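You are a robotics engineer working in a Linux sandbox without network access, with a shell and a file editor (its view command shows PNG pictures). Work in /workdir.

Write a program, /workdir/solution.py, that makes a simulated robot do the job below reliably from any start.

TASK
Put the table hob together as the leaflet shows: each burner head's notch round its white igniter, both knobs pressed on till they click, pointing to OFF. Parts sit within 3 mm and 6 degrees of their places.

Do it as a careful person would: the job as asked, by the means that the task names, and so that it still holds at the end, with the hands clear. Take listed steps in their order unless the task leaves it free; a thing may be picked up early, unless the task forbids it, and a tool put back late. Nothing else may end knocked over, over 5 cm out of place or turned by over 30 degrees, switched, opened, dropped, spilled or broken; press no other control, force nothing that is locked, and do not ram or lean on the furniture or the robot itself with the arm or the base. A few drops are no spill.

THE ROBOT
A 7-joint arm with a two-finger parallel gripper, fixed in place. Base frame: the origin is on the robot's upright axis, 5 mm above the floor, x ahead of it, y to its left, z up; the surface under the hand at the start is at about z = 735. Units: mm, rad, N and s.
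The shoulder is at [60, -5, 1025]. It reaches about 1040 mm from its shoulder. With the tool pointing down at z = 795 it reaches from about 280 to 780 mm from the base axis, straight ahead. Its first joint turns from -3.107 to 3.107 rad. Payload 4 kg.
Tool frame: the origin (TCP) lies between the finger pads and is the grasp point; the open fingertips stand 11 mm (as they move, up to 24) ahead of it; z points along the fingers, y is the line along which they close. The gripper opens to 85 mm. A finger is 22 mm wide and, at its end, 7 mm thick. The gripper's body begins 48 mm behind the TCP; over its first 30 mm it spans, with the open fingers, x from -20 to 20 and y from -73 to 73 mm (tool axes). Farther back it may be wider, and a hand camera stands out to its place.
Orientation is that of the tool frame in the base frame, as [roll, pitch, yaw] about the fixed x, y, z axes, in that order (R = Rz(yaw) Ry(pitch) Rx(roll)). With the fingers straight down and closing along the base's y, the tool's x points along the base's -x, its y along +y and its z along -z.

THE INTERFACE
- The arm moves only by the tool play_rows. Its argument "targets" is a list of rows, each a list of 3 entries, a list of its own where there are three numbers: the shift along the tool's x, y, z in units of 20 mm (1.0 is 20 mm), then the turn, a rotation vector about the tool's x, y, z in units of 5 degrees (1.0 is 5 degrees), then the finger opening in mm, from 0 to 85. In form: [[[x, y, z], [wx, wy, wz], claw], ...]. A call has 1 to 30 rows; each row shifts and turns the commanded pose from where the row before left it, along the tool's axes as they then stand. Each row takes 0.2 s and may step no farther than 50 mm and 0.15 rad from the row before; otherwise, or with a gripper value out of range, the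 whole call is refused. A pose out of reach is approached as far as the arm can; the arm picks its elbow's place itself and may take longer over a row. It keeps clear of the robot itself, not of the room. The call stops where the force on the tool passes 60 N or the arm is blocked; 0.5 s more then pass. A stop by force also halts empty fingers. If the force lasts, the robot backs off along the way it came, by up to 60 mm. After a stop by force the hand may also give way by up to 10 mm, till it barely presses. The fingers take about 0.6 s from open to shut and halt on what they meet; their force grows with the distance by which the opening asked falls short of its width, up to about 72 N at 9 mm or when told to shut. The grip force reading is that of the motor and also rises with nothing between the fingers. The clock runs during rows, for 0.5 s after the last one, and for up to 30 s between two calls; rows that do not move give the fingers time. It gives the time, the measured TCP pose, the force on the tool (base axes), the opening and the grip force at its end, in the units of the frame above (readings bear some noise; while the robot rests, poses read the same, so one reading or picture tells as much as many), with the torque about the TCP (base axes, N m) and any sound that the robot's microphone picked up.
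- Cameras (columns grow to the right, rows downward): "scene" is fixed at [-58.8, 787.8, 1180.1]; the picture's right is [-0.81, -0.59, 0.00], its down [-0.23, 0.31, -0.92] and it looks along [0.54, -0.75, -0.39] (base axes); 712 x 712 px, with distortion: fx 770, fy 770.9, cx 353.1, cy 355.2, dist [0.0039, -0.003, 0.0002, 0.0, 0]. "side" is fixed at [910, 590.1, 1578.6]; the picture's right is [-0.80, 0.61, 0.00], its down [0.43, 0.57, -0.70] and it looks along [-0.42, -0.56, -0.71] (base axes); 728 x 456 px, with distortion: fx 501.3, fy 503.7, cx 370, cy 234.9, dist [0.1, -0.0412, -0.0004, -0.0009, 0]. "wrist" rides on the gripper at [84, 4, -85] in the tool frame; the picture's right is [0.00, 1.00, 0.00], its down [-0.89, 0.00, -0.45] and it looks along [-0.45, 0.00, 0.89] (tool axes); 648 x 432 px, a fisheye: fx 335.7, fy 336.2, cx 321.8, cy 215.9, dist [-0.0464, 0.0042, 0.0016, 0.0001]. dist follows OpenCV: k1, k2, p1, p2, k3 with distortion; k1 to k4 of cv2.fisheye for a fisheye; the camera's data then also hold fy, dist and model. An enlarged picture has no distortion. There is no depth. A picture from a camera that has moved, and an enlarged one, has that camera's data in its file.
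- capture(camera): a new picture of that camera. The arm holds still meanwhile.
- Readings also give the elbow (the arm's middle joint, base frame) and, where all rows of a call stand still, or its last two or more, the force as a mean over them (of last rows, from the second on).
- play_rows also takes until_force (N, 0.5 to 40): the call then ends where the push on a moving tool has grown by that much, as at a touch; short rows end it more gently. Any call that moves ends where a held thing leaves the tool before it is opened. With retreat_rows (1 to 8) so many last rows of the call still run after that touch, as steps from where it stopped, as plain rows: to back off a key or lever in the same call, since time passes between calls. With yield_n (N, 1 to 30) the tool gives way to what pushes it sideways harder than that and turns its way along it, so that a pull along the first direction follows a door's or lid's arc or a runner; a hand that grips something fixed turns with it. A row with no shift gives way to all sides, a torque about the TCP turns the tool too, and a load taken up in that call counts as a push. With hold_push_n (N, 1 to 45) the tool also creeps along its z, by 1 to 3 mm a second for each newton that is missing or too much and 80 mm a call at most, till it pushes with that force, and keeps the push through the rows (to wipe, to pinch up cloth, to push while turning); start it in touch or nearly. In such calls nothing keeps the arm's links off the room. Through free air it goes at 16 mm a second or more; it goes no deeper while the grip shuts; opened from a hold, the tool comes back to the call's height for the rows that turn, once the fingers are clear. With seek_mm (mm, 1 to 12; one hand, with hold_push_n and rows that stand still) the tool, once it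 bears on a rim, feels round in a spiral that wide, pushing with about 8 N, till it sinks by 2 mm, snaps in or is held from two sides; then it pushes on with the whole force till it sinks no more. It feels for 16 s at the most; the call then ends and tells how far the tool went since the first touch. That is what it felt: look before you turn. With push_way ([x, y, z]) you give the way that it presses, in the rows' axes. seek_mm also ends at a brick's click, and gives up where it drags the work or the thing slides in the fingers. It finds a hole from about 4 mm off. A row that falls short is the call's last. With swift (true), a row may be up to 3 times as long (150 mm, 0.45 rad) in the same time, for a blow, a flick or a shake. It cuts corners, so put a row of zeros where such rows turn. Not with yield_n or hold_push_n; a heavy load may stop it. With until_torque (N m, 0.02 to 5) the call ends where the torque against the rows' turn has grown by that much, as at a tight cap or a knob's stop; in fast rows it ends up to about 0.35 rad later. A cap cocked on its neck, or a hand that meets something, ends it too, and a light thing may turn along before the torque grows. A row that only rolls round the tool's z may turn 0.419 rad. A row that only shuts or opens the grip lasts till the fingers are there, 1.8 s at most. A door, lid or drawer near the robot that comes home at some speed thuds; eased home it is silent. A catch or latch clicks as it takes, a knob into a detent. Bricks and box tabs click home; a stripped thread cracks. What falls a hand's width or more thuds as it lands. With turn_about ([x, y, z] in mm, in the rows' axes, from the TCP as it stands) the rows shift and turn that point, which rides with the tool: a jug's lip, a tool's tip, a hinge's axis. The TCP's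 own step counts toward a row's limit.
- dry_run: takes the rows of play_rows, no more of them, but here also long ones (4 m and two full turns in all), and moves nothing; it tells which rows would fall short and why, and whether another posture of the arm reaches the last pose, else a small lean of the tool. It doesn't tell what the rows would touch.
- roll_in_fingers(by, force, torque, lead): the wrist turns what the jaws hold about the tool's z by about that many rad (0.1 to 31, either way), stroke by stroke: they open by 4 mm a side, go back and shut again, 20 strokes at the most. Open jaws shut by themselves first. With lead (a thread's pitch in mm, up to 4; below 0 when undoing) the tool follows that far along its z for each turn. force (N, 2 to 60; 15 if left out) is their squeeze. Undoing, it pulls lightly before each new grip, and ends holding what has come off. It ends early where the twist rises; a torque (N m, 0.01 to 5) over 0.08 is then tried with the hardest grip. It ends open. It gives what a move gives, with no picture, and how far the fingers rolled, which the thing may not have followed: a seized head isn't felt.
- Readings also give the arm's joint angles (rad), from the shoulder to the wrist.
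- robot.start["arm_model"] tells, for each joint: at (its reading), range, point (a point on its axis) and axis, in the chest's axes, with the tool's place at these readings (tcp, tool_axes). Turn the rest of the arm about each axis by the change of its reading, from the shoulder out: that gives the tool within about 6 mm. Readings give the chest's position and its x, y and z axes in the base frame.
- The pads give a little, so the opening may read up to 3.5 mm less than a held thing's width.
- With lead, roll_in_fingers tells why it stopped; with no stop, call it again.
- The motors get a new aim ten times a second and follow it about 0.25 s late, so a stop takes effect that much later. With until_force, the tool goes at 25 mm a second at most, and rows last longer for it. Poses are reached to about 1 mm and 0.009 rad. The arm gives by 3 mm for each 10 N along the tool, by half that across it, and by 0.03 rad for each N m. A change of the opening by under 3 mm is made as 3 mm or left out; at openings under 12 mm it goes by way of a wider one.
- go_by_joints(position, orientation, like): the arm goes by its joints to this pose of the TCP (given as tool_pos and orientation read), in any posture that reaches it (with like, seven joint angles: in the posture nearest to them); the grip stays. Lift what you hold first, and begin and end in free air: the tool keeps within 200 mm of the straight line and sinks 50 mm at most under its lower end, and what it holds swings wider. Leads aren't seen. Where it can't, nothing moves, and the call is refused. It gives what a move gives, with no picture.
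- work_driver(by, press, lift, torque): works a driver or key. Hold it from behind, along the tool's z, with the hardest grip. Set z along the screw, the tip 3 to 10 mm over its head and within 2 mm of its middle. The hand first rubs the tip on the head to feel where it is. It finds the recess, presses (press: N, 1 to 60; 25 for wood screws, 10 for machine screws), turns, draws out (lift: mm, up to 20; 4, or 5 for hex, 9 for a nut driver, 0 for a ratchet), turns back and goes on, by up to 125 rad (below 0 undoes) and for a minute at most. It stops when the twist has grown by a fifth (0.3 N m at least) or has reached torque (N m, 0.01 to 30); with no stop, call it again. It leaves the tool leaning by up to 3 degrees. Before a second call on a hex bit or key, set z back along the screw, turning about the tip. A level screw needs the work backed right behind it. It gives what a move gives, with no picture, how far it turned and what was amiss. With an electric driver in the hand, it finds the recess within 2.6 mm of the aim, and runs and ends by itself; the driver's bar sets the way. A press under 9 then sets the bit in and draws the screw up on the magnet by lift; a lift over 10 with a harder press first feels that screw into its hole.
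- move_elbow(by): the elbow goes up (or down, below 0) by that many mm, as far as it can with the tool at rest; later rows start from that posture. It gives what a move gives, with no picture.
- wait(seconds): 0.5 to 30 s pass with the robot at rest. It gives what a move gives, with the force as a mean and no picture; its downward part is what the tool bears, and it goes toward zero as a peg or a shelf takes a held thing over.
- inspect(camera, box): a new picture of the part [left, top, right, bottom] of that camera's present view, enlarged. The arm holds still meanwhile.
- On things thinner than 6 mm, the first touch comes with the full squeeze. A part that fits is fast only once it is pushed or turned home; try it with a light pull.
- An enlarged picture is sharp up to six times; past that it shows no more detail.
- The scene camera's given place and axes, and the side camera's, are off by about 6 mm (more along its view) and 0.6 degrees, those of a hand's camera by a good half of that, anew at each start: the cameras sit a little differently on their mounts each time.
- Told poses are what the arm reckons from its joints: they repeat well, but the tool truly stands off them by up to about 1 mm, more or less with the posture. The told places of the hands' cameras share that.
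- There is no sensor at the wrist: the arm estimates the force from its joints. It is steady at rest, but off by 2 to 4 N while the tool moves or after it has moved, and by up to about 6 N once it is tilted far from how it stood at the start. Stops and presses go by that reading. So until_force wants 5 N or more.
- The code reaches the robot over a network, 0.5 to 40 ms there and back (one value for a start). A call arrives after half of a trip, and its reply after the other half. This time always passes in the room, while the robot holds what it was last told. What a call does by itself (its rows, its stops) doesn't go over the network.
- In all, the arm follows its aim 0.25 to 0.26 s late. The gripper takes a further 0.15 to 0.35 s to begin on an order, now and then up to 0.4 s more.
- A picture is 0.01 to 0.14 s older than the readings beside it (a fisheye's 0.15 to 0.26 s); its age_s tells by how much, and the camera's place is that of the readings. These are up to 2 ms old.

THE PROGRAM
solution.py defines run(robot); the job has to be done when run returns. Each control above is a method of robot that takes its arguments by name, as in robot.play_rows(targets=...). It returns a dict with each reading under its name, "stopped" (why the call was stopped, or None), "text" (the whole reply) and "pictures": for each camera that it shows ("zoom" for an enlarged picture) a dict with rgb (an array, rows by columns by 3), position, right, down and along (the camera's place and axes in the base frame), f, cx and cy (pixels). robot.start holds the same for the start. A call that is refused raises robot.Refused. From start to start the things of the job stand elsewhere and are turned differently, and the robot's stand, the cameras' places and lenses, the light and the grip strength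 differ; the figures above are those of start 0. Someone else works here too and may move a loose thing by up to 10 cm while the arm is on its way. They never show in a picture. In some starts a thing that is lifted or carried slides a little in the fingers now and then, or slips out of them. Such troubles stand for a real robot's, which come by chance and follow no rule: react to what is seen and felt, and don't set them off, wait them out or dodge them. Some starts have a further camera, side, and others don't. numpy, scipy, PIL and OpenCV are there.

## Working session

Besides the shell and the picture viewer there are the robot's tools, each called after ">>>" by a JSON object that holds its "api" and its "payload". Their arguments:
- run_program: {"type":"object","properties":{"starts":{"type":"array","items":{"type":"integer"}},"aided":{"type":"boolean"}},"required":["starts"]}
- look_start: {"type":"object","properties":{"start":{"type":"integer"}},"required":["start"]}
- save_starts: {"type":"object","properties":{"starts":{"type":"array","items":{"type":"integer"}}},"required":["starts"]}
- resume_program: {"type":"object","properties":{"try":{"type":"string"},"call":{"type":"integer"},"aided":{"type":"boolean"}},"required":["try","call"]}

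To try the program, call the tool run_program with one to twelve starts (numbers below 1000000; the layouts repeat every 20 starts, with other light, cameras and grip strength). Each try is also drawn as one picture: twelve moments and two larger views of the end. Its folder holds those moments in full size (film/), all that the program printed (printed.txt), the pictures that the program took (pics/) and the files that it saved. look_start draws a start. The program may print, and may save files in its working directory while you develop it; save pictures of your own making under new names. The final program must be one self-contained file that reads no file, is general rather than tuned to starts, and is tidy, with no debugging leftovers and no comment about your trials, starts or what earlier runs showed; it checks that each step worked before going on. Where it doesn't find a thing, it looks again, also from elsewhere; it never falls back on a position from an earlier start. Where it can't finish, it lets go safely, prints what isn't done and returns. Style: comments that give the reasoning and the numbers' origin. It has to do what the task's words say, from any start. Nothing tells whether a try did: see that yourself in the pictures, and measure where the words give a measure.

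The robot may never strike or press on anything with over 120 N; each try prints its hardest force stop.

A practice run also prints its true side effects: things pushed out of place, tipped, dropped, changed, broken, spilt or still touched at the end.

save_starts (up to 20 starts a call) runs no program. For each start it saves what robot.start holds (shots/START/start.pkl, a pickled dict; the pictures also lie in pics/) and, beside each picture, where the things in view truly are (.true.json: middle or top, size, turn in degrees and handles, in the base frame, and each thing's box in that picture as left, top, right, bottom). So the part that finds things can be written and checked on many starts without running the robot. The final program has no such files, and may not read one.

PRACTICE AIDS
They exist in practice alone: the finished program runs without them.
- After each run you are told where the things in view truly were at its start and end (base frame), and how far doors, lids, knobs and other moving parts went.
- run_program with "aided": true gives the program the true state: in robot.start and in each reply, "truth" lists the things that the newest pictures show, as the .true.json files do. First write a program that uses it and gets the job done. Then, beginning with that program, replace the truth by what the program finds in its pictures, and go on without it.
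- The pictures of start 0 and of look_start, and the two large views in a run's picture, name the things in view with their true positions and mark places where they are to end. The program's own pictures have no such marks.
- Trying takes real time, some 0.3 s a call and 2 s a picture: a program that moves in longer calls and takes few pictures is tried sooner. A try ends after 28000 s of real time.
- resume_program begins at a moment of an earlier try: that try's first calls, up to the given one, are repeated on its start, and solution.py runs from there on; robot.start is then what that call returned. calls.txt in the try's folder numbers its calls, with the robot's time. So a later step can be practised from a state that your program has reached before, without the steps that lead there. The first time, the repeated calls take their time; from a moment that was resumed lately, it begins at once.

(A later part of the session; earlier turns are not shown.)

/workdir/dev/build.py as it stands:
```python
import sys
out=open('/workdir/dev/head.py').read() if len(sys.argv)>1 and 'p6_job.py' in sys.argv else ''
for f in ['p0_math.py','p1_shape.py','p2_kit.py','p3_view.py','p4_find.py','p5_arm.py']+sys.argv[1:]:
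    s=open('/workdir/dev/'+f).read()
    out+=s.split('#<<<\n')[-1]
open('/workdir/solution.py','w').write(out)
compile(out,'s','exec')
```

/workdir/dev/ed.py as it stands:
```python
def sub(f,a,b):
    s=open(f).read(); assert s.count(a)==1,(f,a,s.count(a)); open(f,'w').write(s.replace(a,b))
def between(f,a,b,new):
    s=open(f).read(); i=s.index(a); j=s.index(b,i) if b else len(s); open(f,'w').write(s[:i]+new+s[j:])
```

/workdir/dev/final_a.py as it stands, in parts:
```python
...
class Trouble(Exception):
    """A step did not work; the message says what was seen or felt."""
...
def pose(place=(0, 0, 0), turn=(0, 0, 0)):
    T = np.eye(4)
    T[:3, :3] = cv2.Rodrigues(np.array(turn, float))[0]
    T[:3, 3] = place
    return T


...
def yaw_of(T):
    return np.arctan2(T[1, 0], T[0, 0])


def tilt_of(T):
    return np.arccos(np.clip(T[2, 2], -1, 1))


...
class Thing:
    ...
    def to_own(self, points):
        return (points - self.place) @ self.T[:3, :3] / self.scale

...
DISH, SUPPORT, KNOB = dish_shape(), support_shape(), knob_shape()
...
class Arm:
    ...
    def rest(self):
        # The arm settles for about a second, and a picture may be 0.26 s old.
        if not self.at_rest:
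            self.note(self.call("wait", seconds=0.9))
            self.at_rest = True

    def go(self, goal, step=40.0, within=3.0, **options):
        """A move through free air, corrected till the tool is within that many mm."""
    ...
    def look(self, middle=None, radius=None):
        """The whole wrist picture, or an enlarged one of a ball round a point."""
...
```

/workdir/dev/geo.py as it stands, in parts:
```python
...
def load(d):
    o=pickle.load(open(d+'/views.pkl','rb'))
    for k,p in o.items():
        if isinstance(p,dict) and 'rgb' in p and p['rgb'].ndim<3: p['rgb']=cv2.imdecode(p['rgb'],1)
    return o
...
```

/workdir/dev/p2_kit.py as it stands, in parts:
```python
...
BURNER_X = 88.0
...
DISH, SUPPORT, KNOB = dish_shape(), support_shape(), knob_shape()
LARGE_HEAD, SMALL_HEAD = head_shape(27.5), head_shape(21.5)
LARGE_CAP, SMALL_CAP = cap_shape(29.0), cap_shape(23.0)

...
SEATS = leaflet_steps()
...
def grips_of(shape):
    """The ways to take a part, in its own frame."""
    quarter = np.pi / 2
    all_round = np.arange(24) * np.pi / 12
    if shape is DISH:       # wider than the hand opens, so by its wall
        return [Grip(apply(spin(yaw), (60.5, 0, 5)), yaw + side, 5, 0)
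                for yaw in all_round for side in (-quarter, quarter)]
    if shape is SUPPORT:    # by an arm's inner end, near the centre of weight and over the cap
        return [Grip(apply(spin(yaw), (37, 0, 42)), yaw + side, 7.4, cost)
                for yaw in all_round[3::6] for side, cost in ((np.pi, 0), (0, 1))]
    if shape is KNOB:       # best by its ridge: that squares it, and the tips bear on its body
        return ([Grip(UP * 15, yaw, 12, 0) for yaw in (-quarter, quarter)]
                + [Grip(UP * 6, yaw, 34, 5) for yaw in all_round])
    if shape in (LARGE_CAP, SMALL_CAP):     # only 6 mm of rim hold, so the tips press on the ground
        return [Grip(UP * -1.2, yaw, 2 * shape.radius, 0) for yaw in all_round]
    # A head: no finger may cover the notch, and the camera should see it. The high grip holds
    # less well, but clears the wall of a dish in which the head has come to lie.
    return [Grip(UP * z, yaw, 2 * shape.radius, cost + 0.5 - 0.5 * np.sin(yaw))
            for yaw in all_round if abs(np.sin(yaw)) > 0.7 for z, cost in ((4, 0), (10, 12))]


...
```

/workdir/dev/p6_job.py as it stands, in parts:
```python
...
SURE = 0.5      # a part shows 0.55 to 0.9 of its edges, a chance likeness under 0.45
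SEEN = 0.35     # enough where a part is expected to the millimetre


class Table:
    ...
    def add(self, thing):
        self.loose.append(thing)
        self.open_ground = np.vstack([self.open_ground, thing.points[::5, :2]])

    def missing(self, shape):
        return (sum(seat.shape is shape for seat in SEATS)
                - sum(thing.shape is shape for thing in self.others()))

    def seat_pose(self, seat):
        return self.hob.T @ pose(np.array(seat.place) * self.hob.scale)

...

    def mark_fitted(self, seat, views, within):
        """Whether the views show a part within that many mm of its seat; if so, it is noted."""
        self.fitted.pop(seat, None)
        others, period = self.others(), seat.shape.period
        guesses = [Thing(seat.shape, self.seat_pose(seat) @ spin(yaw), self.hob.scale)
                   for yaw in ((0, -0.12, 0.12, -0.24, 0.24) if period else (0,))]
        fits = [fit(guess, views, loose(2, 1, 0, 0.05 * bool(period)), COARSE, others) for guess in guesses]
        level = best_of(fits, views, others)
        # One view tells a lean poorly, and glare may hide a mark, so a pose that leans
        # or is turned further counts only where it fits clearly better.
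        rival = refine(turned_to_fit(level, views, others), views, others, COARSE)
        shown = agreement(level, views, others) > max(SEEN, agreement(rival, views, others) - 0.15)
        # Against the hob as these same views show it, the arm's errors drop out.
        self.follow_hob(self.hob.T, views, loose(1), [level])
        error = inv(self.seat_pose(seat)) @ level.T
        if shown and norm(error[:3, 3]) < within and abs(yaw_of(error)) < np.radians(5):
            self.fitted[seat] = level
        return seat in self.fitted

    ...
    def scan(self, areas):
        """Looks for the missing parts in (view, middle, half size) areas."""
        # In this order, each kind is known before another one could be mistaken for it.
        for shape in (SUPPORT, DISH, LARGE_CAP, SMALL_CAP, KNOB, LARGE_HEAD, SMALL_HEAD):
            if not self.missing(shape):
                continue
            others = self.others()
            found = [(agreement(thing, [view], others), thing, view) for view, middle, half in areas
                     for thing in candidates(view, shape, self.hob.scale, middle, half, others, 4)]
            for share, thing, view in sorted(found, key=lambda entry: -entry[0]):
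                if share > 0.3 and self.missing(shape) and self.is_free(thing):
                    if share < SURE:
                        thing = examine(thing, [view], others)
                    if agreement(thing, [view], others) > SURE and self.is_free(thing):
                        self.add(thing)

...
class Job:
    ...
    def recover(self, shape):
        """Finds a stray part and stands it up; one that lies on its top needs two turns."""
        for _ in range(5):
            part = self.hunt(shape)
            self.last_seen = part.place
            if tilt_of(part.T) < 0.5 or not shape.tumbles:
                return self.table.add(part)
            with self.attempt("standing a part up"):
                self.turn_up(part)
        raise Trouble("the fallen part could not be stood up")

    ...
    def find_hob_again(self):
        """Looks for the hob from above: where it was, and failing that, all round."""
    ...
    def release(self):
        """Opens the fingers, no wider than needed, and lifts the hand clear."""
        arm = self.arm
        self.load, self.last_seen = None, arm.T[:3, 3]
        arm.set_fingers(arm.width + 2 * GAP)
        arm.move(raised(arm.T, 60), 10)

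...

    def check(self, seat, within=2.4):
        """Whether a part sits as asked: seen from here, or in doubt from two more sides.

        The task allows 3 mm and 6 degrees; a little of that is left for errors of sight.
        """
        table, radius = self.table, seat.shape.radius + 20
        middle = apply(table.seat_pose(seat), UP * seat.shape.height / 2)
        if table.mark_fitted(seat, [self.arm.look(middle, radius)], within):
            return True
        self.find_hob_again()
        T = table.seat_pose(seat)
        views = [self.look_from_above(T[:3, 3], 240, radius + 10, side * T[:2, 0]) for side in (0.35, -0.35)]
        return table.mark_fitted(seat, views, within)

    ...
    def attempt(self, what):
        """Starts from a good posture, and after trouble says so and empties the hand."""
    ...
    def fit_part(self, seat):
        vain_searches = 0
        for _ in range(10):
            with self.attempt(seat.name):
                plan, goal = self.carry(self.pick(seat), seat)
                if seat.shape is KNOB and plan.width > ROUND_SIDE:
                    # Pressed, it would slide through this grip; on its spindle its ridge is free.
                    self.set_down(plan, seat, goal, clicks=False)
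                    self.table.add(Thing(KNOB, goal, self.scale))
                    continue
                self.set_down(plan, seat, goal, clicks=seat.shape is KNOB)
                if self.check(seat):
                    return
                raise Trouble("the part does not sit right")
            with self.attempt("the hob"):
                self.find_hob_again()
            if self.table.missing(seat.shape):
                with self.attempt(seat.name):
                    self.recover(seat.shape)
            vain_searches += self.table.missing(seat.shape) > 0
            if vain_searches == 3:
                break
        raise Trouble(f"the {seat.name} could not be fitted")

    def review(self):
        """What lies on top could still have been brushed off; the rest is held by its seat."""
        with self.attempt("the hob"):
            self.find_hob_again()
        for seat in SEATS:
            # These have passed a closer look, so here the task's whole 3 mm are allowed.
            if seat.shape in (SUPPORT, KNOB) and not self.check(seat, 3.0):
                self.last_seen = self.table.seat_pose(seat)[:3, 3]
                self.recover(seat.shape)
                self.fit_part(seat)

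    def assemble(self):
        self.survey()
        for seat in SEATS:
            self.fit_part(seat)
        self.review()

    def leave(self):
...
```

```bash
cd /workdir/dev; cp p6_job.py bak17/p6_job_020.txt; cat > e10.py <<'E'
from ed import *
f='p6_job.py'
sub(f,'''    def mark_fitted(self, seat, views, within):
        """Whether the views show a part within that many mm of its seat; if so, it is noted."""''','''    def mark_fitted(self, seat, views, share):
        """Whether the views show a part within that share of the task's limits; if so, it is noted."""''')
sub(f,'''        if shown and norm(error[:3, 3]) < within and abs(yaw_of(error)) < np.radians(5):''','''        if shown and max(norm(error[:3, 3]) / MOST_OFF, abs(yaw_of(error)) / MOST_TURNED) < share:''')
sub(f,'''SEEN = 0.35     # enough where a part is expected to the millimetre
''','''SEEN = 0.35     # enough where a part is expected to the millimetre
MOST_OFF, MOST_TURNED = 3.0, np.radians(6)      # the task's limits for a seated part
''')
between(f,'''    def check(self, seat, within=2.4):''','''        table, radius = self.table, seat.shape.radius + 20''','''    def check(self, seat, share):
        """Whether a part sits within that share of the limits: seen from here, in doubt from two sides."""
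''')
sub(f,'[self.arm.look(middle, radius)], within):','[self.arm.look(middle, radius)], share):')
sub(f,'return table.mark_fitted(seat, views, within)','return table.mark_fitted(seat, views, share)')
sub(f,'''        for _ in range(10):
            with self.attempt(seat.name):''','''        for tries in range(10):
            with self.attempt(seat.name):''')
sub(f,'''                if self.check(seat):
''','''                # Sight errs by up to a fifth of the limits. At first twice that is kept in hand,
                # but a latched knob is not pulled off for it.
                if self.check(seat, 0.6 if tries < 3 and seat.shape is not KNOB else 0.8):
''')
sub(f,'''so here the task's whole 3 mm are allowed.''','''so here the task's whole limits are allowed.''')
sub(f,'self.check(seat, 3.0)','self.check(seat, 1.0)')
E
python3 e10.py; cat > strict.py <<'E'
#<<<


# ===== harness: refuse each part's first seating =====
_check = Job.check; _done = set()
def _strict(self, seat, share):
    ok = _check(self, seat, share)
    if seat.shape is KNOB or seat in _done: return ok
    _done.add(seat); self.table.fitted.pop(seat, None); return False
Job.check = _strict
E
python3 build.py p6_job.py log.py strict.py
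```

```text
(no output)
```

>>> {"api": "run_program", "payload": {"starts": [80,89,41,79], "aided": true}}

```text
start 80: the program ran to its end; ended at 3261 s after 1818 calls; force stops 0; side effects: none; picture: runs/022_start80/film.png
truly, at the start (base frame, mm): table hob middle [451.0, -24.0, 773.0], turned -74.0 degrees; drip dish middle [341.0, 349.0, 751.0], turned 176.0 degrees; large burner head middle [529.0, 224.0, 756.0], turned -141.0 degrees; large burner cap middle [461.0, 237.0, 749.0], turned 108.0 degrees; pan support middle [536.0, 404.0, 770.0], turned -132.0 degrees; drip dish middle [388.0, -435.0, 751.0], turned 163.0 degrees; small burner head middle [733.0, -307.0, 747.0], turned -117.0 degrees; small burner cap middle [473.0, -300.0, 749.0], turned 91.0 degrees; pan support middle [563.0, -433.0, 770.0], turned 125.0 degrees; hob knob middle [321.0, 184.0, 755.0], turned 147.0 degrees; hob knob middle [367.0, -292.0, 755.0], turned 54.0 degrees; parts board middle [492.0, -353.0, 739.0], turned -81.0 degrees
truly, at the end (base frame, mm): table hob middle [451.0, -24.0, 773.0], turned -74.0 degrees; drip dish middle [445.0, 58.0, 796.0], turned 86.0 degrees; large burner head middle [445.0, 59.0, 808.0], turned -75.0 degrees; large burner cap middle [445.0, 59.0, 820.0], turned -132.0 degrees; pan support middle [536.0, 404.0, 770.0], turned -132.0 degrees; drip dish middle [490.0, -98.0, 796.0], turned 135.0 degrees; small burner head middle [489.0, -98.0, 808.0], turned -74.0 degrees; small burner cap middle [489.0, -98.0, 820.0], turned 66.0 degrees; pan support middle [563.0, -433.0, 770.0], turned 125.0 degrees; hob knob middle [321.0, 184.0, 755.0], turned 147.0 degrees; hob knob middle [367.0, -292.0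, 755.0], turned 54.0 degrees
left drip dish: the part does not sit right
right drip dish: the part does not sit right
large burner head: the part does not sit right
small burner head: the part does not sit right
large burner cap: the part does not sit right
small burner cap: the part does not sit right
small burner cap: the part was not found
small burner cap: the part was not found
small burner cap: the part was not found
small burner cap: the part was not found
small burner cap: the part was not found
small burner cap: the part was not found
small burner cap: the part was not found
small burner cap: the part was not found
small burner cap: the part was not found
Stopped, as the small burner cap could not be fitted. Not fitted: small burner cap, left pan support, right pan support, left knob, right knob.

start 89: the program ran to its end; ended at 2977 s after 1768 calls; force stops 0; side effects: none; picture: runs/022_start89/film.png
truly, at the start (base frame, mm): table hob middle [544.0, 108.0, 773.0], turned -62.0 degrees; drip dish middle [220.0, 370.0, 747.0], turned 178.0 degrees; large burner head middle [472.0, 390.0, 753.0], turned 68.0 degrees; large burner cap middle [363.0, 318.0, 745.0], turned -86.0 degrees; pan support middle [385.0, 545.0, 766.0], turned -170.0 degrees; drip dish middle [654.0, -339.0, 747.0], turned -18.0 degrees; small burner head middle [758.0, -83.0, 753.0], turned 34.0 degrees; small burner cap middle [577.0, -216.0, 745.0], turned 47.0 degrees; pan support middle [821.0, -205.0, 769.0], turned -179.0 degrees; hob knob middle [255.0, 218.0, 752.0], turned 2.0 degrees; hob knob middle [610.0, -137.0, 752.0], turned 174.0 degrees; parts board middle [333.0, 385.0, 735.0], turned -59.0 degrees
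truly, at the end (base frame, mm): table hob middle [544.0, 108.0, 773.0], turned -62.0 degrees; drip dish middle [518.0, 197.0, 799.0], turned 159.0 degrees; large burner head middle [517.0, 197.0, 813.0], turned -53.0 degrees; large burner cap middle [518.0, 197.0, 826.0], turned 19.0 degrees; pan support middle [385.0, 545.0, 766.0], turned -170.0 degrees; drip dish middle [603.0, 36.0, 799.0], turned -8.0 degrees; small burner head middle [603.0, 36.0, 813.0], turned -62.0 degrees; small burner cap middle [603.0, 36.0, 826.0], turned 31.0 degrees; pan support middle [821.0, -206.0, 769.0], turned -179.0 degrees; hob knob middle [255.0, 218.0, 752.0], turned 2.0 degrees; hob knob middle [610.0, -139.0, 752.0], turned 174.0 degrees
left drip dish: the part does not sit right
right drip dish: the part does not sit right
large burner head: the part does not sit right
small burner head: the part does not sit right
large burner cap: the part does not sit right
small burner cap: the part does not sit right
small burner cap: the part was not found
small burner cap: the part was not found
small burner cap: the part was not found
small burner cap: the part was not found
small burner cap: the part was not found
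small burner cap: the part was not found
small burner cap: the part was not found
small burner cap: the part was not found
small burner cap: the part was not found
Stopped, as the small burner cap could not be fitted. Not fitted: small burner cap, left pan support, right pan support, left knob, right knob.

start 41: the program ran to its end; ended at 2373 s after 1392 calls; force stops 0; side effects: none; picture: runs/022_start41/film.png
truly, at the start (base frame, mm): table hob middle [502.0, 255.0, 783.0], turned -45.0 degrees; drip dish middle [118.0, 489.0, 756.0], turned 164.0 degrees; large burner head middle [349.0, 540.0, 762.0], turned -44.0 degrees; large burner cap middle [299.0, 431.0, 754.0], turned -143.0 degrees; pan support middle [254.0, 642.0, 776.0], turned 75.0 degrees; drip dish middle [721.0, -143.0, 756.0], turned -161.0 degrees; small burner head middle [696.0, 119.0, 762.0], turned -61.0 degrees; small burner cap middle [546.0, -59.0, 754.0], turned -162.0 degrees; pan support middle [792.0, 15.0, 778.0], turned -165.0 degrees; hob knob middle [192.0, 328.0, 761.0], turned -173.0 degrees; hob knob middle [648.0, 39.0, 761.0], turned 76.0 degrees; parts board middle [723.0, -12.0, 744.0], turned -44.0 degrees
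truly, at the end (base frame, mm): table hob middle [501.0, 255.0, 783.0], turned -45.0 degrees; drip dish middle [447.0, 335.0, 810.0], turned 9.0 degrees; large burner head middle [447.0, 334.0, 825.0], turned -45.0 degrees; large burner cap middle [448.0, 335.0, 838.0], turned 155.0 degrees; pan support middle [447.0, 336.0, 833.0], turned -44.0 degrees; drip dish middle [582.0, 203.0, 810.0], turned -136.0 degrees; small burner head middle [582.0, 202.0, 825.0], turned -44.0 degrees; small burner cap middle [582.0, 202.0, 838.0], turned 73.0 degrees; pan support middle [582.0, 202.0, 833.0], turned -135.0 degrees; hob knob middle [462.0, 154.0, 819.0], turned -45.0 degrees; hob knob middle [401.0, 214.0, 819.0], turned -45.0 degrees; table hob leaflet middle [738.0, 414.0, 863.0], turned -44.0 degrees
left drip dish: the part does not sit right
left drip dish: the part slipped out
right drip dish: the part does not sit right
large burner head: the part does not sit right
small burner head: the part does not sit right
large burner cap: the part does not sit right
small burner cap: the part does not sit right
left pan support: the part does not sit right
right pan support: the part does not sit right
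The hob is put together.

start 79: the program ran to its end; ended at 2687 s after 1617 calls; force stops 0; side effects: none; picture: runs/022_start79/film.png
truly, at the start (base frame, mm): table hob middle [423.0, -231.0, 786.0], turned -100.0 degrees; drip dish middle [399.0, 165.0, 761.0], turned -121.0 degrees; large burner head middle [589.0, 17.0, 766.0], turned -63.0 degrees; large burner cap middle [477.0, 53.0, 759.0], turned 68.0 degrees; pan support middle [564.0, 128.0, 782.0], turned -51.0 degrees; drip dish middle [297.0, -673.0, 761.0], turned 49.0 degrees; small burner head middle [556.0, -499.0, 766.0], turned 117.0 degrees; small burner cap middle [361.0, -514.0, 759.0], turned 125.0 degrees; pan support middle [550.0, -679.0, 780.0], turned -71.0 degrees; hob knob middle [352.0, 80.0, 766.0], turned 35.0 degrees; hob knob middle [275.0, -532.0, 766.0], turned -91.0 degrees; parts board middle [411.0, -597.0, 749.0], turned -92.0 degrees
truly, at the end (base frame, mm): table hob middle [423.0, -231.0, 786.0], turned -100.0 degrees; drip dish middle [457.0, -146.0, 811.0], turned 150.0 degrees; large burner head middle [457.0, -147.0, 825.0], turned -100.0 degrees; large burner cap middle [458.0, -146.0, 838.0], turned -152.0 degrees; pan support middle [457.0, -146.0, 832.0], turned -10.0 degrees; drip dish middle [425.0, -322.0, 811.0], turned 42.0 degrees; small burner head middle [425.0, -322.0, 825.0], turned -100.0 degrees; small burner cap middle [425.0, -322.0, 838.0], turned -154.0 degrees; pan support middle [426.0, -322.0, 832.0], turned -10.0 degrees; hob knob middle [338.0, -175.0, 819.0], turned -100.0 degrees; hob knob middle [324.0, -254.0, 819.0], turned -101.0 degrees
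left drip dish: the part does not sit right
right drip dish: the part does not sit right
large burner head: the part does not sit right
small burner head: the part does not sit right
large burner cap: the part does not sit right
small burner cap: the part does not sit right
small burner cap: the part was not found
small burner cap: the part was not found
small burner cap: the part was not found
left pan support: the part does not sit right
right pan support: the part does not sit right
The hob is put together.
```

```bash
cd /workdir/runs/022_start89; awk '/== large burner head/,/== small burner cap/' log.txt | grep -v "^    #\|hob moved\|goal shift\|follow_hob" | cut -c1-200 | head -90
```

```text
== large burner head call 321 t=673
  add large burner cap [362.9 317.5 743.6] y-0 t1.0 | err [-0.1 -0.5 -1.4] y-86.0 t0
  see[locate] ov43 v75 a=0.85 large burner head [471.3 389.3 752.8] y68 t1.1 | err [-0.7 -0.7 -0.2] y68.0 t0
  add large burner head [471.3 389.3 752.8] y68 t1.1 | err [-0.7 -0.7 -0.2] y68.0 t0
  plan w58 pitch 0 roll 1.5 -0.4 strain 0.1 0.0 crowd 0.0 0.5
  see[approach] ov44 v75 a=0.85 large burner head [471.2 389.3 752.6] y68 t0.3 | err [-0.8 -0.7 -0.4] y68.0 t0
  see[approach] ov45 v76 a=0.72 large burner head [471.4 389.3 752.6] y68 t0.3 | err [-0.6 -0.7 -0.4] y68.0 t0
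  see[in_hand] ov46 v77 a=0.69 large burner head [471.  388.5 777.3] y68 t0.3 | err [-0.  -0.5 -0.7] y68.0 t0
  slid(part frame) [-0.5  0.1 -0.2  0.3  0.  -0.2]
  see[in_hand] ov47 v78 a=0.80 large burner head [516.  196.  873.1] y-62 t0.5 | err [-0.  -1.   0.1] y-61.0 t1
  slid(part frame) [ 0.1 -0.5  0.4 -0.3  0.1 -0.1]
  see[in_hand] ov49 v81 a=0.82 large burner head [517.2 196.3 837.2] y-62 t0.3 | err [-0.8 -0.7  0.2] y-62.0 t0
  slid(part frame) [ 0.1 -0.1  0.   0.  -0.  -0. ]
    off [-0.9  0.6  0.2  0.1  0.2 -0.4] 
  lowered [ 0.5 -0.3 -0.3 -0.   0.2  0.1]
  see[mark_fitted] ov50 v82 a=0.83 large burner head [516.8 196.4 812.9] y-62 t0.1 | err [-1.2 -0.6 -0.1] y-62.0 t0
  see[mark_fitted] ov51 v82 a=0.83 large burner head [516.9 196.4 812.9] y-62 t0.0 | err [-1.1 -0.6 -0.1] y-62.0 t0
  seated True large burner head [-0.1  0.3  0.2 -0.   0.  -0.1]
!! large burner head: the part does not sit right
  HUNT v84 call 374 t=764 [517.6 196.6 822.9]
  STRAY large burner head [516.9 196.8 813.8] y-62 t1.0 | err [-1.1 -0.2  0.8] y-62.0 t0 TRUE [([518.0, 197.0, 813.0], 0)]
  see[hunt] ov54 v91 a=0.74 large burner head [517.  196.5 813.4] y-62 t0.3 | err [-1.  -0.5  0.4] y-62.0 t0
  FOUND large burner head [517.  196.5 813.4] y-62 t0.3 | err [-1.  -0.5  0.4] y-62.0 t0 hobxyz [-87.9   0.7  21.7]
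  add large burner head [517.  196.5 813.4] y-62 t0.3 | err [-1.  -0.5  0.4] y-62.0 t0
== large burner head call 414 t=994
  see[locate] ov55 v93 a=0.84 large burner head [517.2 196.6 812.7] y-62 t0.2 | err [-0.8 -0.4 -0.3] y-62.0 t0
  add large burner head [517.2 196.6 812.7] y-62 t0.2 | err [-0.8 -0.4 -0.3] y-62.0 t0
  plan w58 pitch 0 roll 0.1 0.1 strain 0.0 0.0 crowd 0.6 0.5
  see[approach] ov56 v93 a=0.83 large burner head [517.2 196.6 813.4] y-62 t0.3 | err [-0.8 -0.4  0.4] y-62.0 t0
  see[approach] ov57 v94 a=0.78 large burner head [517.1 196.8 813.4] y-62 t0.3 | err [-0.9 -0.2  0.4] y-62.0 t0
  see[in_hand] ov58 v95 a=0.78 large burner head [516.8 195.9 837.6] y-62 t0.0 | err [-0.2 -0.1 -0.4] y-62.0 t0
  slid(part frame) [-0.2 -0.4 -0.6 -0.4  0.4  0.2]
  see[in_hand] ov59 v96 a=0.75 large burner head [516.  196.1 873.3] y-62 t0.5 | err [ 0.  -0.9  0.3] y-62.0 t0
  slid(part frame) [-0.  -0.1  0.4 -0.   0.1 -0. ]
  see[in_hand] ov61 v99 a=0.77 large burner head [516.5 196.4 837.5] y-62 t0.1 | err [-0.5 -0.6 -0.5] y-62.0 t0
  slid(part frame) [ 0.2 -0.1 -0.3  0.  -0.1  0. ]
  lowered [ 0.2 -0.2 -0.1  0.   0.1 -0.2]
  see[mark_fitted] ov62 v100 a=0.79 large burner head [516.7 196.7 813.2] y-62 t0.1 | err [-0.3 -1.3  0.2] y-62.0 t0
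  see[mark_fitted] ov63 v100 a=0.79 large burner head [516.7 196.7 813.2] y-62 t0.1 | err [-0.3 -1.3  0.2] y-62.0 t0
  seated True large burner head [-0.5  0.4  0.5  0.  -0.   0.1]
== small burner head call 456 t=1077
  see[locate] ov65 v102 a=0.83 small burner head [756.7 -83.2 752. ] y34 t0.6 | err [-1.3 -0.2 -1. ] y34.0 t0
  add small burner head [756.7 -83.2 752. ] y34 t0.6 | err [-1.3 -0.2 -1. ] y34.0 t0
  plan w46 pitch 6 roll 2.0 0.1 strain 0.2 0.0 crowd 0.2 2.6
  see[approach] ov66 v102 a=0.84 small burner head [756.6 -83.2 752.5] y34 t0.2 | err [-1.4 -0.2 -0.5] y34.0 t0
  see[approach] ov67 v103 a=0.70 small burner head [756.9 -83.2 752.5] y34 t0.2 | err [-1.1 -0.2 -0.5] y34.0 t0
  see[in_hand] ov68 v104 a=0.68 small burner head [756.3 -83.2 777.4] y34 t0.3 | err [-0.7 -0.2  0.4] y34.0 t0
  slid(part frame) [-0.6  0.4  0.1  0.1  0.4  0.1]
  see[in_hand] ov69 v105 a=0.77 small burner head [602.   35.6 873.5] y-62 t0.6 | err [-1.  -0.4  0.5] y-62.0 t1
  slid(part frame) [ 0.  -0.2  0.4 -0.1  0.1 -0. ]
  see[in_hand] ov71 v108 a=0.77 small burner head [602.2  35.6 836.8] y-62 t0.1 | err [-0.8 -0.4 -0.2] y-62.0 t0
  slid(part frame) [ 0.3 -0.2 -0.3 -0.  -0.  -0. ]
    off [ 0.  -0.1 -0.5 -0.1 -0.  -0. ] 
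  lowered [ 0.4  0.1 -0.6  0.1  0.2  0.3]
  see[mark_fitted] ov72 v109 a=0.87 small burner head [602.2  35.5 812.8] y-62 t0.1 | err [-0.8 -0.5 -0.2] y-62.0 t0
  see[mark_fitted] ov73 v109 a=0.87 small burner head [602.2  35.5 812.9] y-62 t0.1 | err [-0.8 -0.5 -0.1] y-62.0 t0
  seated True small burner head [ 0.  -0.1  0.2 -0.   0.  -0.3]
!! small burner head: the part does not sit right
  HUNT v111 call 514 t=1165 [602.9  35.5 826.4]
  STRAY small burner head [602.1  35.4 812.6] y-62 t0.9 | err [-0.9 -0.6 -0.4] y-62.0 t0 TRUE [([603.0, 36.0, 813.0], 0)]
  see[hunt] ov76 v118 a=0.82 small burner head [602.1  35.4 813.5] y-62 t0.1 | err [-0.9 -0.6  0.5] y-62.0 t0
  FOUND small burner head [602.1  35.4 813.5] y-62 t0.1 | err [-0.9 -0.6  0.5] y-62.0 t0 hobxyz [88.5  0.  21.9]
  add small burner head [602.1  35.4 813.5] y-62 t0.1 | err [-0.9 -0.6  0.5] y-62.0 t0
== small burner head call 554 t=1261
  see[locate] ov77 v120 a=0.82 small burner head [602.4  35.9 812.8] y-62 t0.9 | err [-0.6 -0.1 -0.2] y-62.0 t0
  add small burner head [602.4  35.9 812.8] y-62 t0.9 | err [-0.6 -0.1 -0.2] y-62.0 t0
  plan w46 pitch 6 roll 0.1 0.1 strain 0.0 0.0 crowd 2.4 2.6
  see[approach] ov78 v120 a=0.80 small burner head [602.3  36.  813.6] y-63 t0.6 | err [-0.7  0.   0.6] y-62.0 t0
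  see[approach] ov79 v121 a=0.78 small burner head [602.4  35.5 813.5] y-63 t0.6 | err [-0.6 -0.5  0.5] y-62.0 t0
  see[in_hand] ov80 v122 a=0.78 small burner head [602.   35.2 837.4] y-62 t0.1 | err [-1.  -0.8  0.4] y-62.0 t0
  slid(part frame) [-0.1 -0.  -0.4 -0.3 -0.2  1. ]
  see[in_hand] ov81 v123 a=0.78 small burner head [602.2  36.2 873.4] y-62 t0.0 | err [-0.8 -0.8  0.4] y-61.0 t0
  slid(part frame) [-0.3 -0.2 -0.1 -0.  -0.1  0.2]
  see[in_hand] ov83 v126 a=0.80 small burner head [602.1  35.4 837.7] y-62 t0.1 | err [-0.9 -0.6 -0.3] y-61.0 t0
  slid(part frame) [ 0.1  0.1 -0.3  0.1 -0.  -0. ]
  lowered [-0.  -0.4 -0.4  0.1  0.1  0. ]
  see[mark_fitted] ov84 v127 a=0.87 small burner head [601.8  35.4 812.9] y-62 t0.1 | err [-1.2 -0.6 -0.1] y-62.0 t0
  see[mark_fitted] ov85 v127 a=0.86 small burner head [601.9  35.4 813. ] y-62 t0.3 | err [-1.1 -0.6  0. ] y-62.0 t0
  seated True small burner head [-0.2 -0.2  0.3  0.  -0.  -0.2]
== large burner cap call 591 t=1339
  see[locate] ov87 v129 a=0.78 large burner cap [362.7 317.4 743.5] y0 t0.1 | err [-0.3 -0.6 -1.5] y-86.0 t0
  add large burner cap [362.7 317.4 743.5] y0 t0.1 | err [-0.3 -0.6 -1.5] y-86.0 t0
  plan w60 pitch 0 roll -0.0 0.9 strain 0.1 0.0 crowd 0.0 0.8
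  see[approach] ov88 v129 a=0.78 large burner cap [362.6 317.4 743.4] y-0 t0.0 | err [-0.4 -0.6 -1.6] y-86.0 t0
  see[approach] ov89 v130 a=0.86 large burner cap [362.8 317.3 743.4] y-0 t0.0 | err [-0.2 -0.7 -1.6] y-86.0 t0
  see[in_hand] ov90 v131 a=0.87 large burner cap [362.3 317.3 766.9] y-0 t0.2 | err [-0.7 -0.7 -1.1] y-86.0 t0
  slid(part frame) [-0.7  0.1 -1.6  0.2  0.1  0. ]
  see[in_hand] ov91 v132 a=0.79 large burner cap [516.8 196.6 875.9] y28 t0.4 | err [-0.2 -0.4 -1.1] y-58.0 t0
  slid(part frame) [ 0.2  0.2  0.   0.1 -0.  -0. ]
  see[in_hand] ov93 v135 a=0.76 large burner cap [517. 197. 840.] y28 t0.3 | err [-0. -0. -2.] y-58.0 t0
```

```bash
cd /workdir/runs/022_start89; awk '/!! small burner cap: the part does not/,0' log.txt | grep -v "^    #\|hob moved\|goal shift\|follow_hob" | cut -c1-200 | head -14; cd ../022_start41;  awk '/!! left drip dish: the part does not/,/!! left drip dish: the part slipped/' log.txt | cut -c1-220 | tail -22
```

```text
!! small burner cap: the part does not sit right
  HUNT v165 call 773 t=1592 [602.8  35.6 842. ]
  STRAY small burner cap [602.   35.7 824.6] y-0 t0.5 | err [-1.  -0.3 -1.4] y31.0 t0 TRUE [([603.0, 36.0, 826.0], 0)]
  see[hunt] ov120 v172 a=0.70 small burner cap [601.8  35.4 824.7] y136 t0.4 | err [-1.2 -0.6 -1.3] y31.0 t0
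  FOUND small burner cap [601.8  35.4 824.7] y136 t0.4 | err [-1.2 -0.6 -1.3] y31.0 t0 hobxyz [88.2 -0.2 32.7]
  add small burner cap [601.8  35.4 824.7] y136 t0.4 | err [-1.2 -0.6 -1.3] y31.0 t0
== small burner cap call 813 t=1638
  see[locate] ov121 v173 a=0.28 small burner cap [604.2  37.3 826.3] y136 t1.7 | err [1.2 1.3 0.3] y31.0 t0
    off [-2.9  0.3  1.7  0.1  0.5  1.1] 
!! small burner cap: the part was not found
  HUNT v184 call 879 t=1693 [601.8  35.4 820.2]
  STRAY small burner cap [602.1  35.6 824.6] y0 t0.5 | err [-0.9 -0.4 -1.4] y31.0 t0 TRUE [([603.0, 36.0, 826.0], 0)]
  see[hunt] ov123 v191 a=0.68 small burner cap [601.8  35.5 824.6] y0 t0.4 | err [-1.2 -0.5 -1.4] y31.0 t0
  FOUND small burner cap [601.8  35.5 824.6] y0 t0.4 | err [-1.2 -0.5 -1.4] y31.0 t0 hobxyz [88.1 -0.3 32.6]
  hob moved True [-0.2  0.1  0.   0.   0.  -0. ]
  HUNT v30 call 96 t=214 [481.1 280.2 832.7]
  STRAY drip dish [446.9 335.1 810.6] y0 t0.2 | err [-0.1  0.1  0.6] y121.0 t0 TRUE [([447.0, 335.0, 810.0], 0), ([721.0, -143.0, 756.0], 0)]
  see[hunt] ov11 v37 a=0.90 drip dish [446.8 334.9 810.8] y0 t0.2 | err [-0.2 -0.1  0.8] y121.0 t0
  FOUND drip dish [446.8 334.9 810.8] y0 t0.2 | err [-0.2 -0.1  0.8] y121.0 t0 hobxyz [-88.5  -0.7   7.8]
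  add drip dish [446.8 334.9 810.8] y0 t0.2 | err [-0.2 -0.1  0.8] y121.0 t0
== left drip dish call 136 t=281
  see[locate] ov12 v38 a=0.00 hob knob [190.9 328.6 760.7] y-174 t1.9 | err [-1.1  0.6 -0.3] y-173.0 t0
  add drip dish [447.1 334.8 810.6] y0 t0.4 | err [ 0.1 -0.2  0.6] y121.0 t0
  plan w5 pitch 0 roll 0.2 0.2 strain 0.0 0.0 crowd 3.8 4.8
    #143 play_rows {} z=925.7 F=[-1.2, -0.8, 1.8] w=19.8 g=0.0  
    #145 play_rows {'until_force': 15} z=858.6 F=[1.7, -1.0, -0.1] w=19.8 g=0.1  
  see[approach] ov13 v39 a=0.90 drip dish [447.  334.8 810.7] y0 t0.1 | err [-0.  -0.2  0.7] y121.0 t0
  see[approach] ov14 v40 a=0.84 drip dish [447.  334.9 810.7] y0 t0.1 | err [ 0.  -0.1  0.7] y121.0 t0
    #148 play_rows {'until_force': 15} z=849.0 F=[0.6, -1.1, 0.6] w=19.8 g=0.1  
    #150 play_rows {'until_force': 10} z=832.9 F=[-0.5, 0.2, 0.1] w=19.8 g=0.2  
    #152 play_rows {'until_force': 10} z=832.9 F=[-1.0, 0.2, -0.4] w=19.8 g=0.0  
    #154 play_rows {} z=833.2 F=[0.9, 0.4, 0.7] w=5.1 g=76.9  
  see[in_hand] ov15 v41 a=0.73 drip dish [445.8 335.8 832.9] y-0 t0.9 | err [-0.2 -0.2 -0.1] y121.0 t1
  slid(part frame) [-0.6  1.3 -2.8  0.5  0.8  0.1]
    #161 wait {'seconds': 0.9} z=904.5 F=[0.6, 0.8, 0.6] w=0.0 g=63.2  
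!! left drip dish: the part slipped out
```

```bash
cd /workdir/dev; python3 - <<'E'
import pickle
V=pickle.load(open('/workdir/runs/022_start89/v.pkl','rb')); last=None
for i,v in enumerate(V):
    for t in v['truth']:
        if t['name']=='large burner head' and i>99:
            k=(t['yaw'],t['centre'][2])
            if k!=last: print(i,t['centre'],t['yaw'],t['tilt']); last=k
E
cd /workdir/runs/022_start89; awk '/ov93 v135/,/== small burner cap/' log.txt | grep -v "hob moved\|goal shift\|follow_hob" | cut -c1-200 | head -60
```

```text
100 [517.0, 198.0, 813.0] -62.0 0
149 [517.0, 197.0, 813.0] -53.0 0
  see[in_hand] ov93 v135 a=0.76 large burner cap [517. 197. 840.] y28 t0.3 | err [-0. -0. -2.] y-58.0 t0
  slid(part frame) [ 0.2 -0.2  0.  -0.  -0.   0. ]
    #625 play_rows {'until_force': 9} z=839.6 F=[-0.9, -0.3, 2.4] w=60.1 g=86.3  
  lowered [ 0.7  0.3 -0.8 -0.2  0.1 -0.1]
    #627 play_rows {} z=839.8 F=[-0.7, -1.2, 0.7] w=74.1 g=0.1  
  see[mark_fitted] ov94 v136 a=0.84 large burner cap [516.1 197.  824.6] y-62 t0.1 | err [-0.9 -1.  -1.4] y-58.0 t0
  see[mark_fitted] ov95 v136 a=0.84 large burner cap [516.1 197.  824.7] y-62 t0.1 | err [-0.9 -1.  -1.3] y-58.0 t0
  seated True large burner cap [-0.7  0.1  0.6 -0.   0.  -0. ]
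!! large burner cap: the part does not sit right
  HUNT v138 call 636 t=1401 [517.1 197.2 839.6]
  STRAY large burner cap [516.1 197.1 825. ] y-0 t0.6 | err [-0.9 -0.9 -1. ] y-58.0 t0 TRUE [([517.0, 198.0, 826.0], 0)]
  see[hunt] ov98 v145 a=0.73 large burner cap [516.3 197.  825.3] y-48 t0.2 | err [-0.7 -1.  -0.7] y-58.0 t0
  FOUND large burner cap [516.3 197.  825.3] y-48 t0.2 | err [-0.7 -1.  -0.7] y-58.0 t0 hobxyz [-88.5   0.1  33.2]
  add large burner cap [516.3 197.  825.3] y-48 t0.2 | err [-0.7 -1.  -0.7] y-58.0 t0
== large burner cap call 676 t=1458
  see[locate] ov99 v147 a=0.84 large burner cap [516.4 196.9 824.7] y-48 t7.0 | err [-0.6 -1.1 -1.3] y-58.0 t0
  add large burner cap [516.4 196.9 824.7] y-48 t7.0 | err [-0.6 -1.1 -1.3] y-58.0 t0
  plan w60 pitch 0 roll -0.9 0.6 strain 0.0 0.0 crowd 0.8 0.9
    #685 play_rows {'until_force': 15} z=862.7 F=[0.8, -0.8, 1.5] w=74.1 g=0.0  
  see[approach] ov100 v147 a=0.84 large burner cap [516.4 196.9 824.7] y-49 t0.1 | err [-0.6 -1.1 -1.3] y-58.0 t0
  see[approach] ov101 v148 a=0.77 large burner cap [516.4 197.  824.7] y-49 t0.1 | err [-0.6 -1.  -1.3] y-58.0 t0
    #688 play_rows {'until_force': 15} z=855.3 F=[0.4, -0.4, 0.9] w=74.1 g=0.0  
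    #690 play_rows {'until_force': 10} z=838.2 F=[0.7, -1.1, 0.5] w=74.1 g=0.0  
    #692 play_rows {'until_force': 10} z=837.2 F=[0.1, -0.8, -0.2] w=74.1 g=0.1  
    #694 play_rows {'until_force': 10} z=838.1 F=[-0.1, -0.1, -0.7] w=74.1 g=0.2  
    #696 play_rows {} z=838.2 F=[0.6, 0.6, 0.5] w=60.1 g=70.4  
  see[in_hand] ov102 v149 a=0.89 large burner cap [516.6 196.6 849.5] y-49 t0.5 | err [-0.4 -0.4 -1.5] y-58.0 t0
  slid(part frame) [ 0.   0.3 -0.2  0.  -0.1 -0. ]
  see[in_hand] ov103 v150 a=0.81 large burner cap [516.9 197.4 875.3] y28 t0.4 | err [-0.1 -0.6 -1.7] y19.0 t0
  slid(part frame) [ 0.5  0.  -0.6  0.1 -0.  -0. ]
    #706 play_rows {'until_force': 15} z=853.3 F=[0.6, -1.1, -0.6] w=59.7 g=87.0  
  see[in_hand] ov105 v153 a=0.78 large burner cap [516.3 197.  840.2] y28 t0.1 | err [-0.7 -1.  -0.8] y19.0 t0
  slid(part frame) [-0.1 -0.3  0.5 -0.   0.  -0. ]
    off [-0.5 -0.7  0.5  0.2 -0.1  0.2] 
    #717 play_rows {'until_force': 9} z=838.2 F=[-0.3, -0.5, 3.6] w=59.7 g=86.8  
  lowered [ 0.7  0.5 -0.7 -0.1  0.1 -0.1]
    #719 play_rows {} z=836.3 F=[0.1, -0.4, 0.6] w=74.1 g=0.0  
  see[mark_fitted] ov106 v154 a=0.86 large burner cap [517.  197.  824.4] y-62 t0.1 | err [-1.  -0.  -1.6] y19.0 t0
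  see[mark_fitted] ov107 v154 a=0.86 large burner cap [517.  197.  824.5] y-62 t0.1 | err [-1.   0.  -1.5] y19.0 t0
  seated True large burner cap [-0.1  0.4  0.5 -0.   0.  -0. ]
== small burner cap call 722 t=1526
```

```bash
cd /workdir/dev; grep -c "MOST_OFF" p6_job.py; cat > e11.py <<'E'
from ed import *
f='p2_kit.py'
sub(f,'LARGE_HEAD, SMALL_HEAD = head_shape','HEADS = LARGE_HEAD, SMALL_HEAD = head_shape')
sub(f,'LARGE_CAP, SMALL_CAP = cap_shape','CAPS = LARGE_CAP, SMALL_CAP = cap_shape')
sub(f,'if shape in (LARGE_CAP, SMALL_CAP):     # only','if shape in CAPS:       # only')
f='p6_job.py'
sub(f,'(SUPPORT, DISH, LARGE_CAP, SMALL_CAP, KNOB, LARGE_HEAD, SMALL_HEAD)','(SUPPORT, DISH, *CAPS, KNOB, *HEADS)')
sub(f,'''            if tilt_of(part.T) < 0.5 or not shape.tumbles:
                return self.table.add(part)
''','''            fallen = shape.tumbles and tilt_of(part.T) > 0.5
            # A cap on a burner is set aside too: it hides the head, and shows poorly on the dark cup.
            x, y, _ = self.table.hob.to_own(part.middle)
            if not (fallen or shape in CAPS and np.hypot(abs(x) - BURNER_X, y) < shape.radius):
                return self.table.add(part)
''')
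sub(f,'''                # Sight errs by up to a fifth of the limits. At first twice that is kept in hand,
                # but a latched knob is not pulled off for it.
                if self.check(seat, 0.6 if tries < 3 and seat.shape is not KNOB else 0.8):
''','''                # Sight errs by up to a fifth of the limits. Heads and supports have play
                # enough to pass those, so for them twice that is kept in hand at first.
                if self.check(seat, 0.6 if tries < 3 and seat.shape in (*HEADS, SUPPORT) else 0.8):
''')
sub(f,'''            vain_searches += self.table.missing(seat.shape) > 0
            if vain_searches == 3:
                break
''','''            if self.table.missing(seat.shape):
                vain_searches += 1
                if vain_searches == 3:
                    break
            elif seat.shape in CAPS:    # a cap that falls on its head, or is lifted off it, may turn it
                self.review([seat.guide], 0.8)
''')
between(f,'    def review(self):','    def assemble(self):','''    def review(self, seats, share):
        """Looks at fitted parts once more, and fits anew any that has been disturbed."""
        with self.attempt("the hob"):
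            self.find_hob_again()
        for seat in seats:
            if not self.check(seat, share):
                print(f"{seat.name}: the part has been disturbed")
                self.last_seen = self.table.seat_pose(seat)[:3, 3]
                self.recover(seat.shape)
                self.fit_part(seat)

''')
sub(f,'''        self.review()
''','''        # What lies on top could still have been brushed off; the rest is held by its seat.
        # These have passed a closer look, so here the task's whole limits are allowed.
        self.review([seat for seat in SEATS if seat.shape in (SUPPORT, KNOB)], 1.0)
''')
E
python3 e11.py; cat > strict.py <<'E'
#<<<


# ===== harness: refuse each cap's first seating, then drop it on its head; refuse one head review =====
_check = Job.check; _done = set(); _carry = Job.carry; _dropped = set(); _rev = set()
def _strict(self, seat, share):
    ok = _check(self, seat, share)
    if seat.shape is SMALL_HEAD and share == 0.8 and not _rev: _rev.add(1); self.table.fitted.pop(seat, None); return False
    if seat.shape not in CAPS or seat in _done: return ok
    _done.add(seat); self.table.fitted.pop(seat, None); return False
Job.check = _strict
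def _dropcarry(self, plan, seat):
    plan, goal = _carry(self, plan, seat)
    if seat in _done and seat not in _dropped:
        _dropped.add(seat); rng = np.random.default_rng(int(abs(goal[0, 3]) * 10))
        self.arm.go(pose((*rng.uniform(-9, 9, 2), -20)) @ self.arm.T); self.arm.rest(); self.release()
        raise Trouble("HARNESS drop")
    return plan, goal
Job.carry = _dropcarry
E
python3 build.py p6_job.py log.py strict.py; awk 'length>110' p6_job.py p2_kit.py
```

```text
2
```

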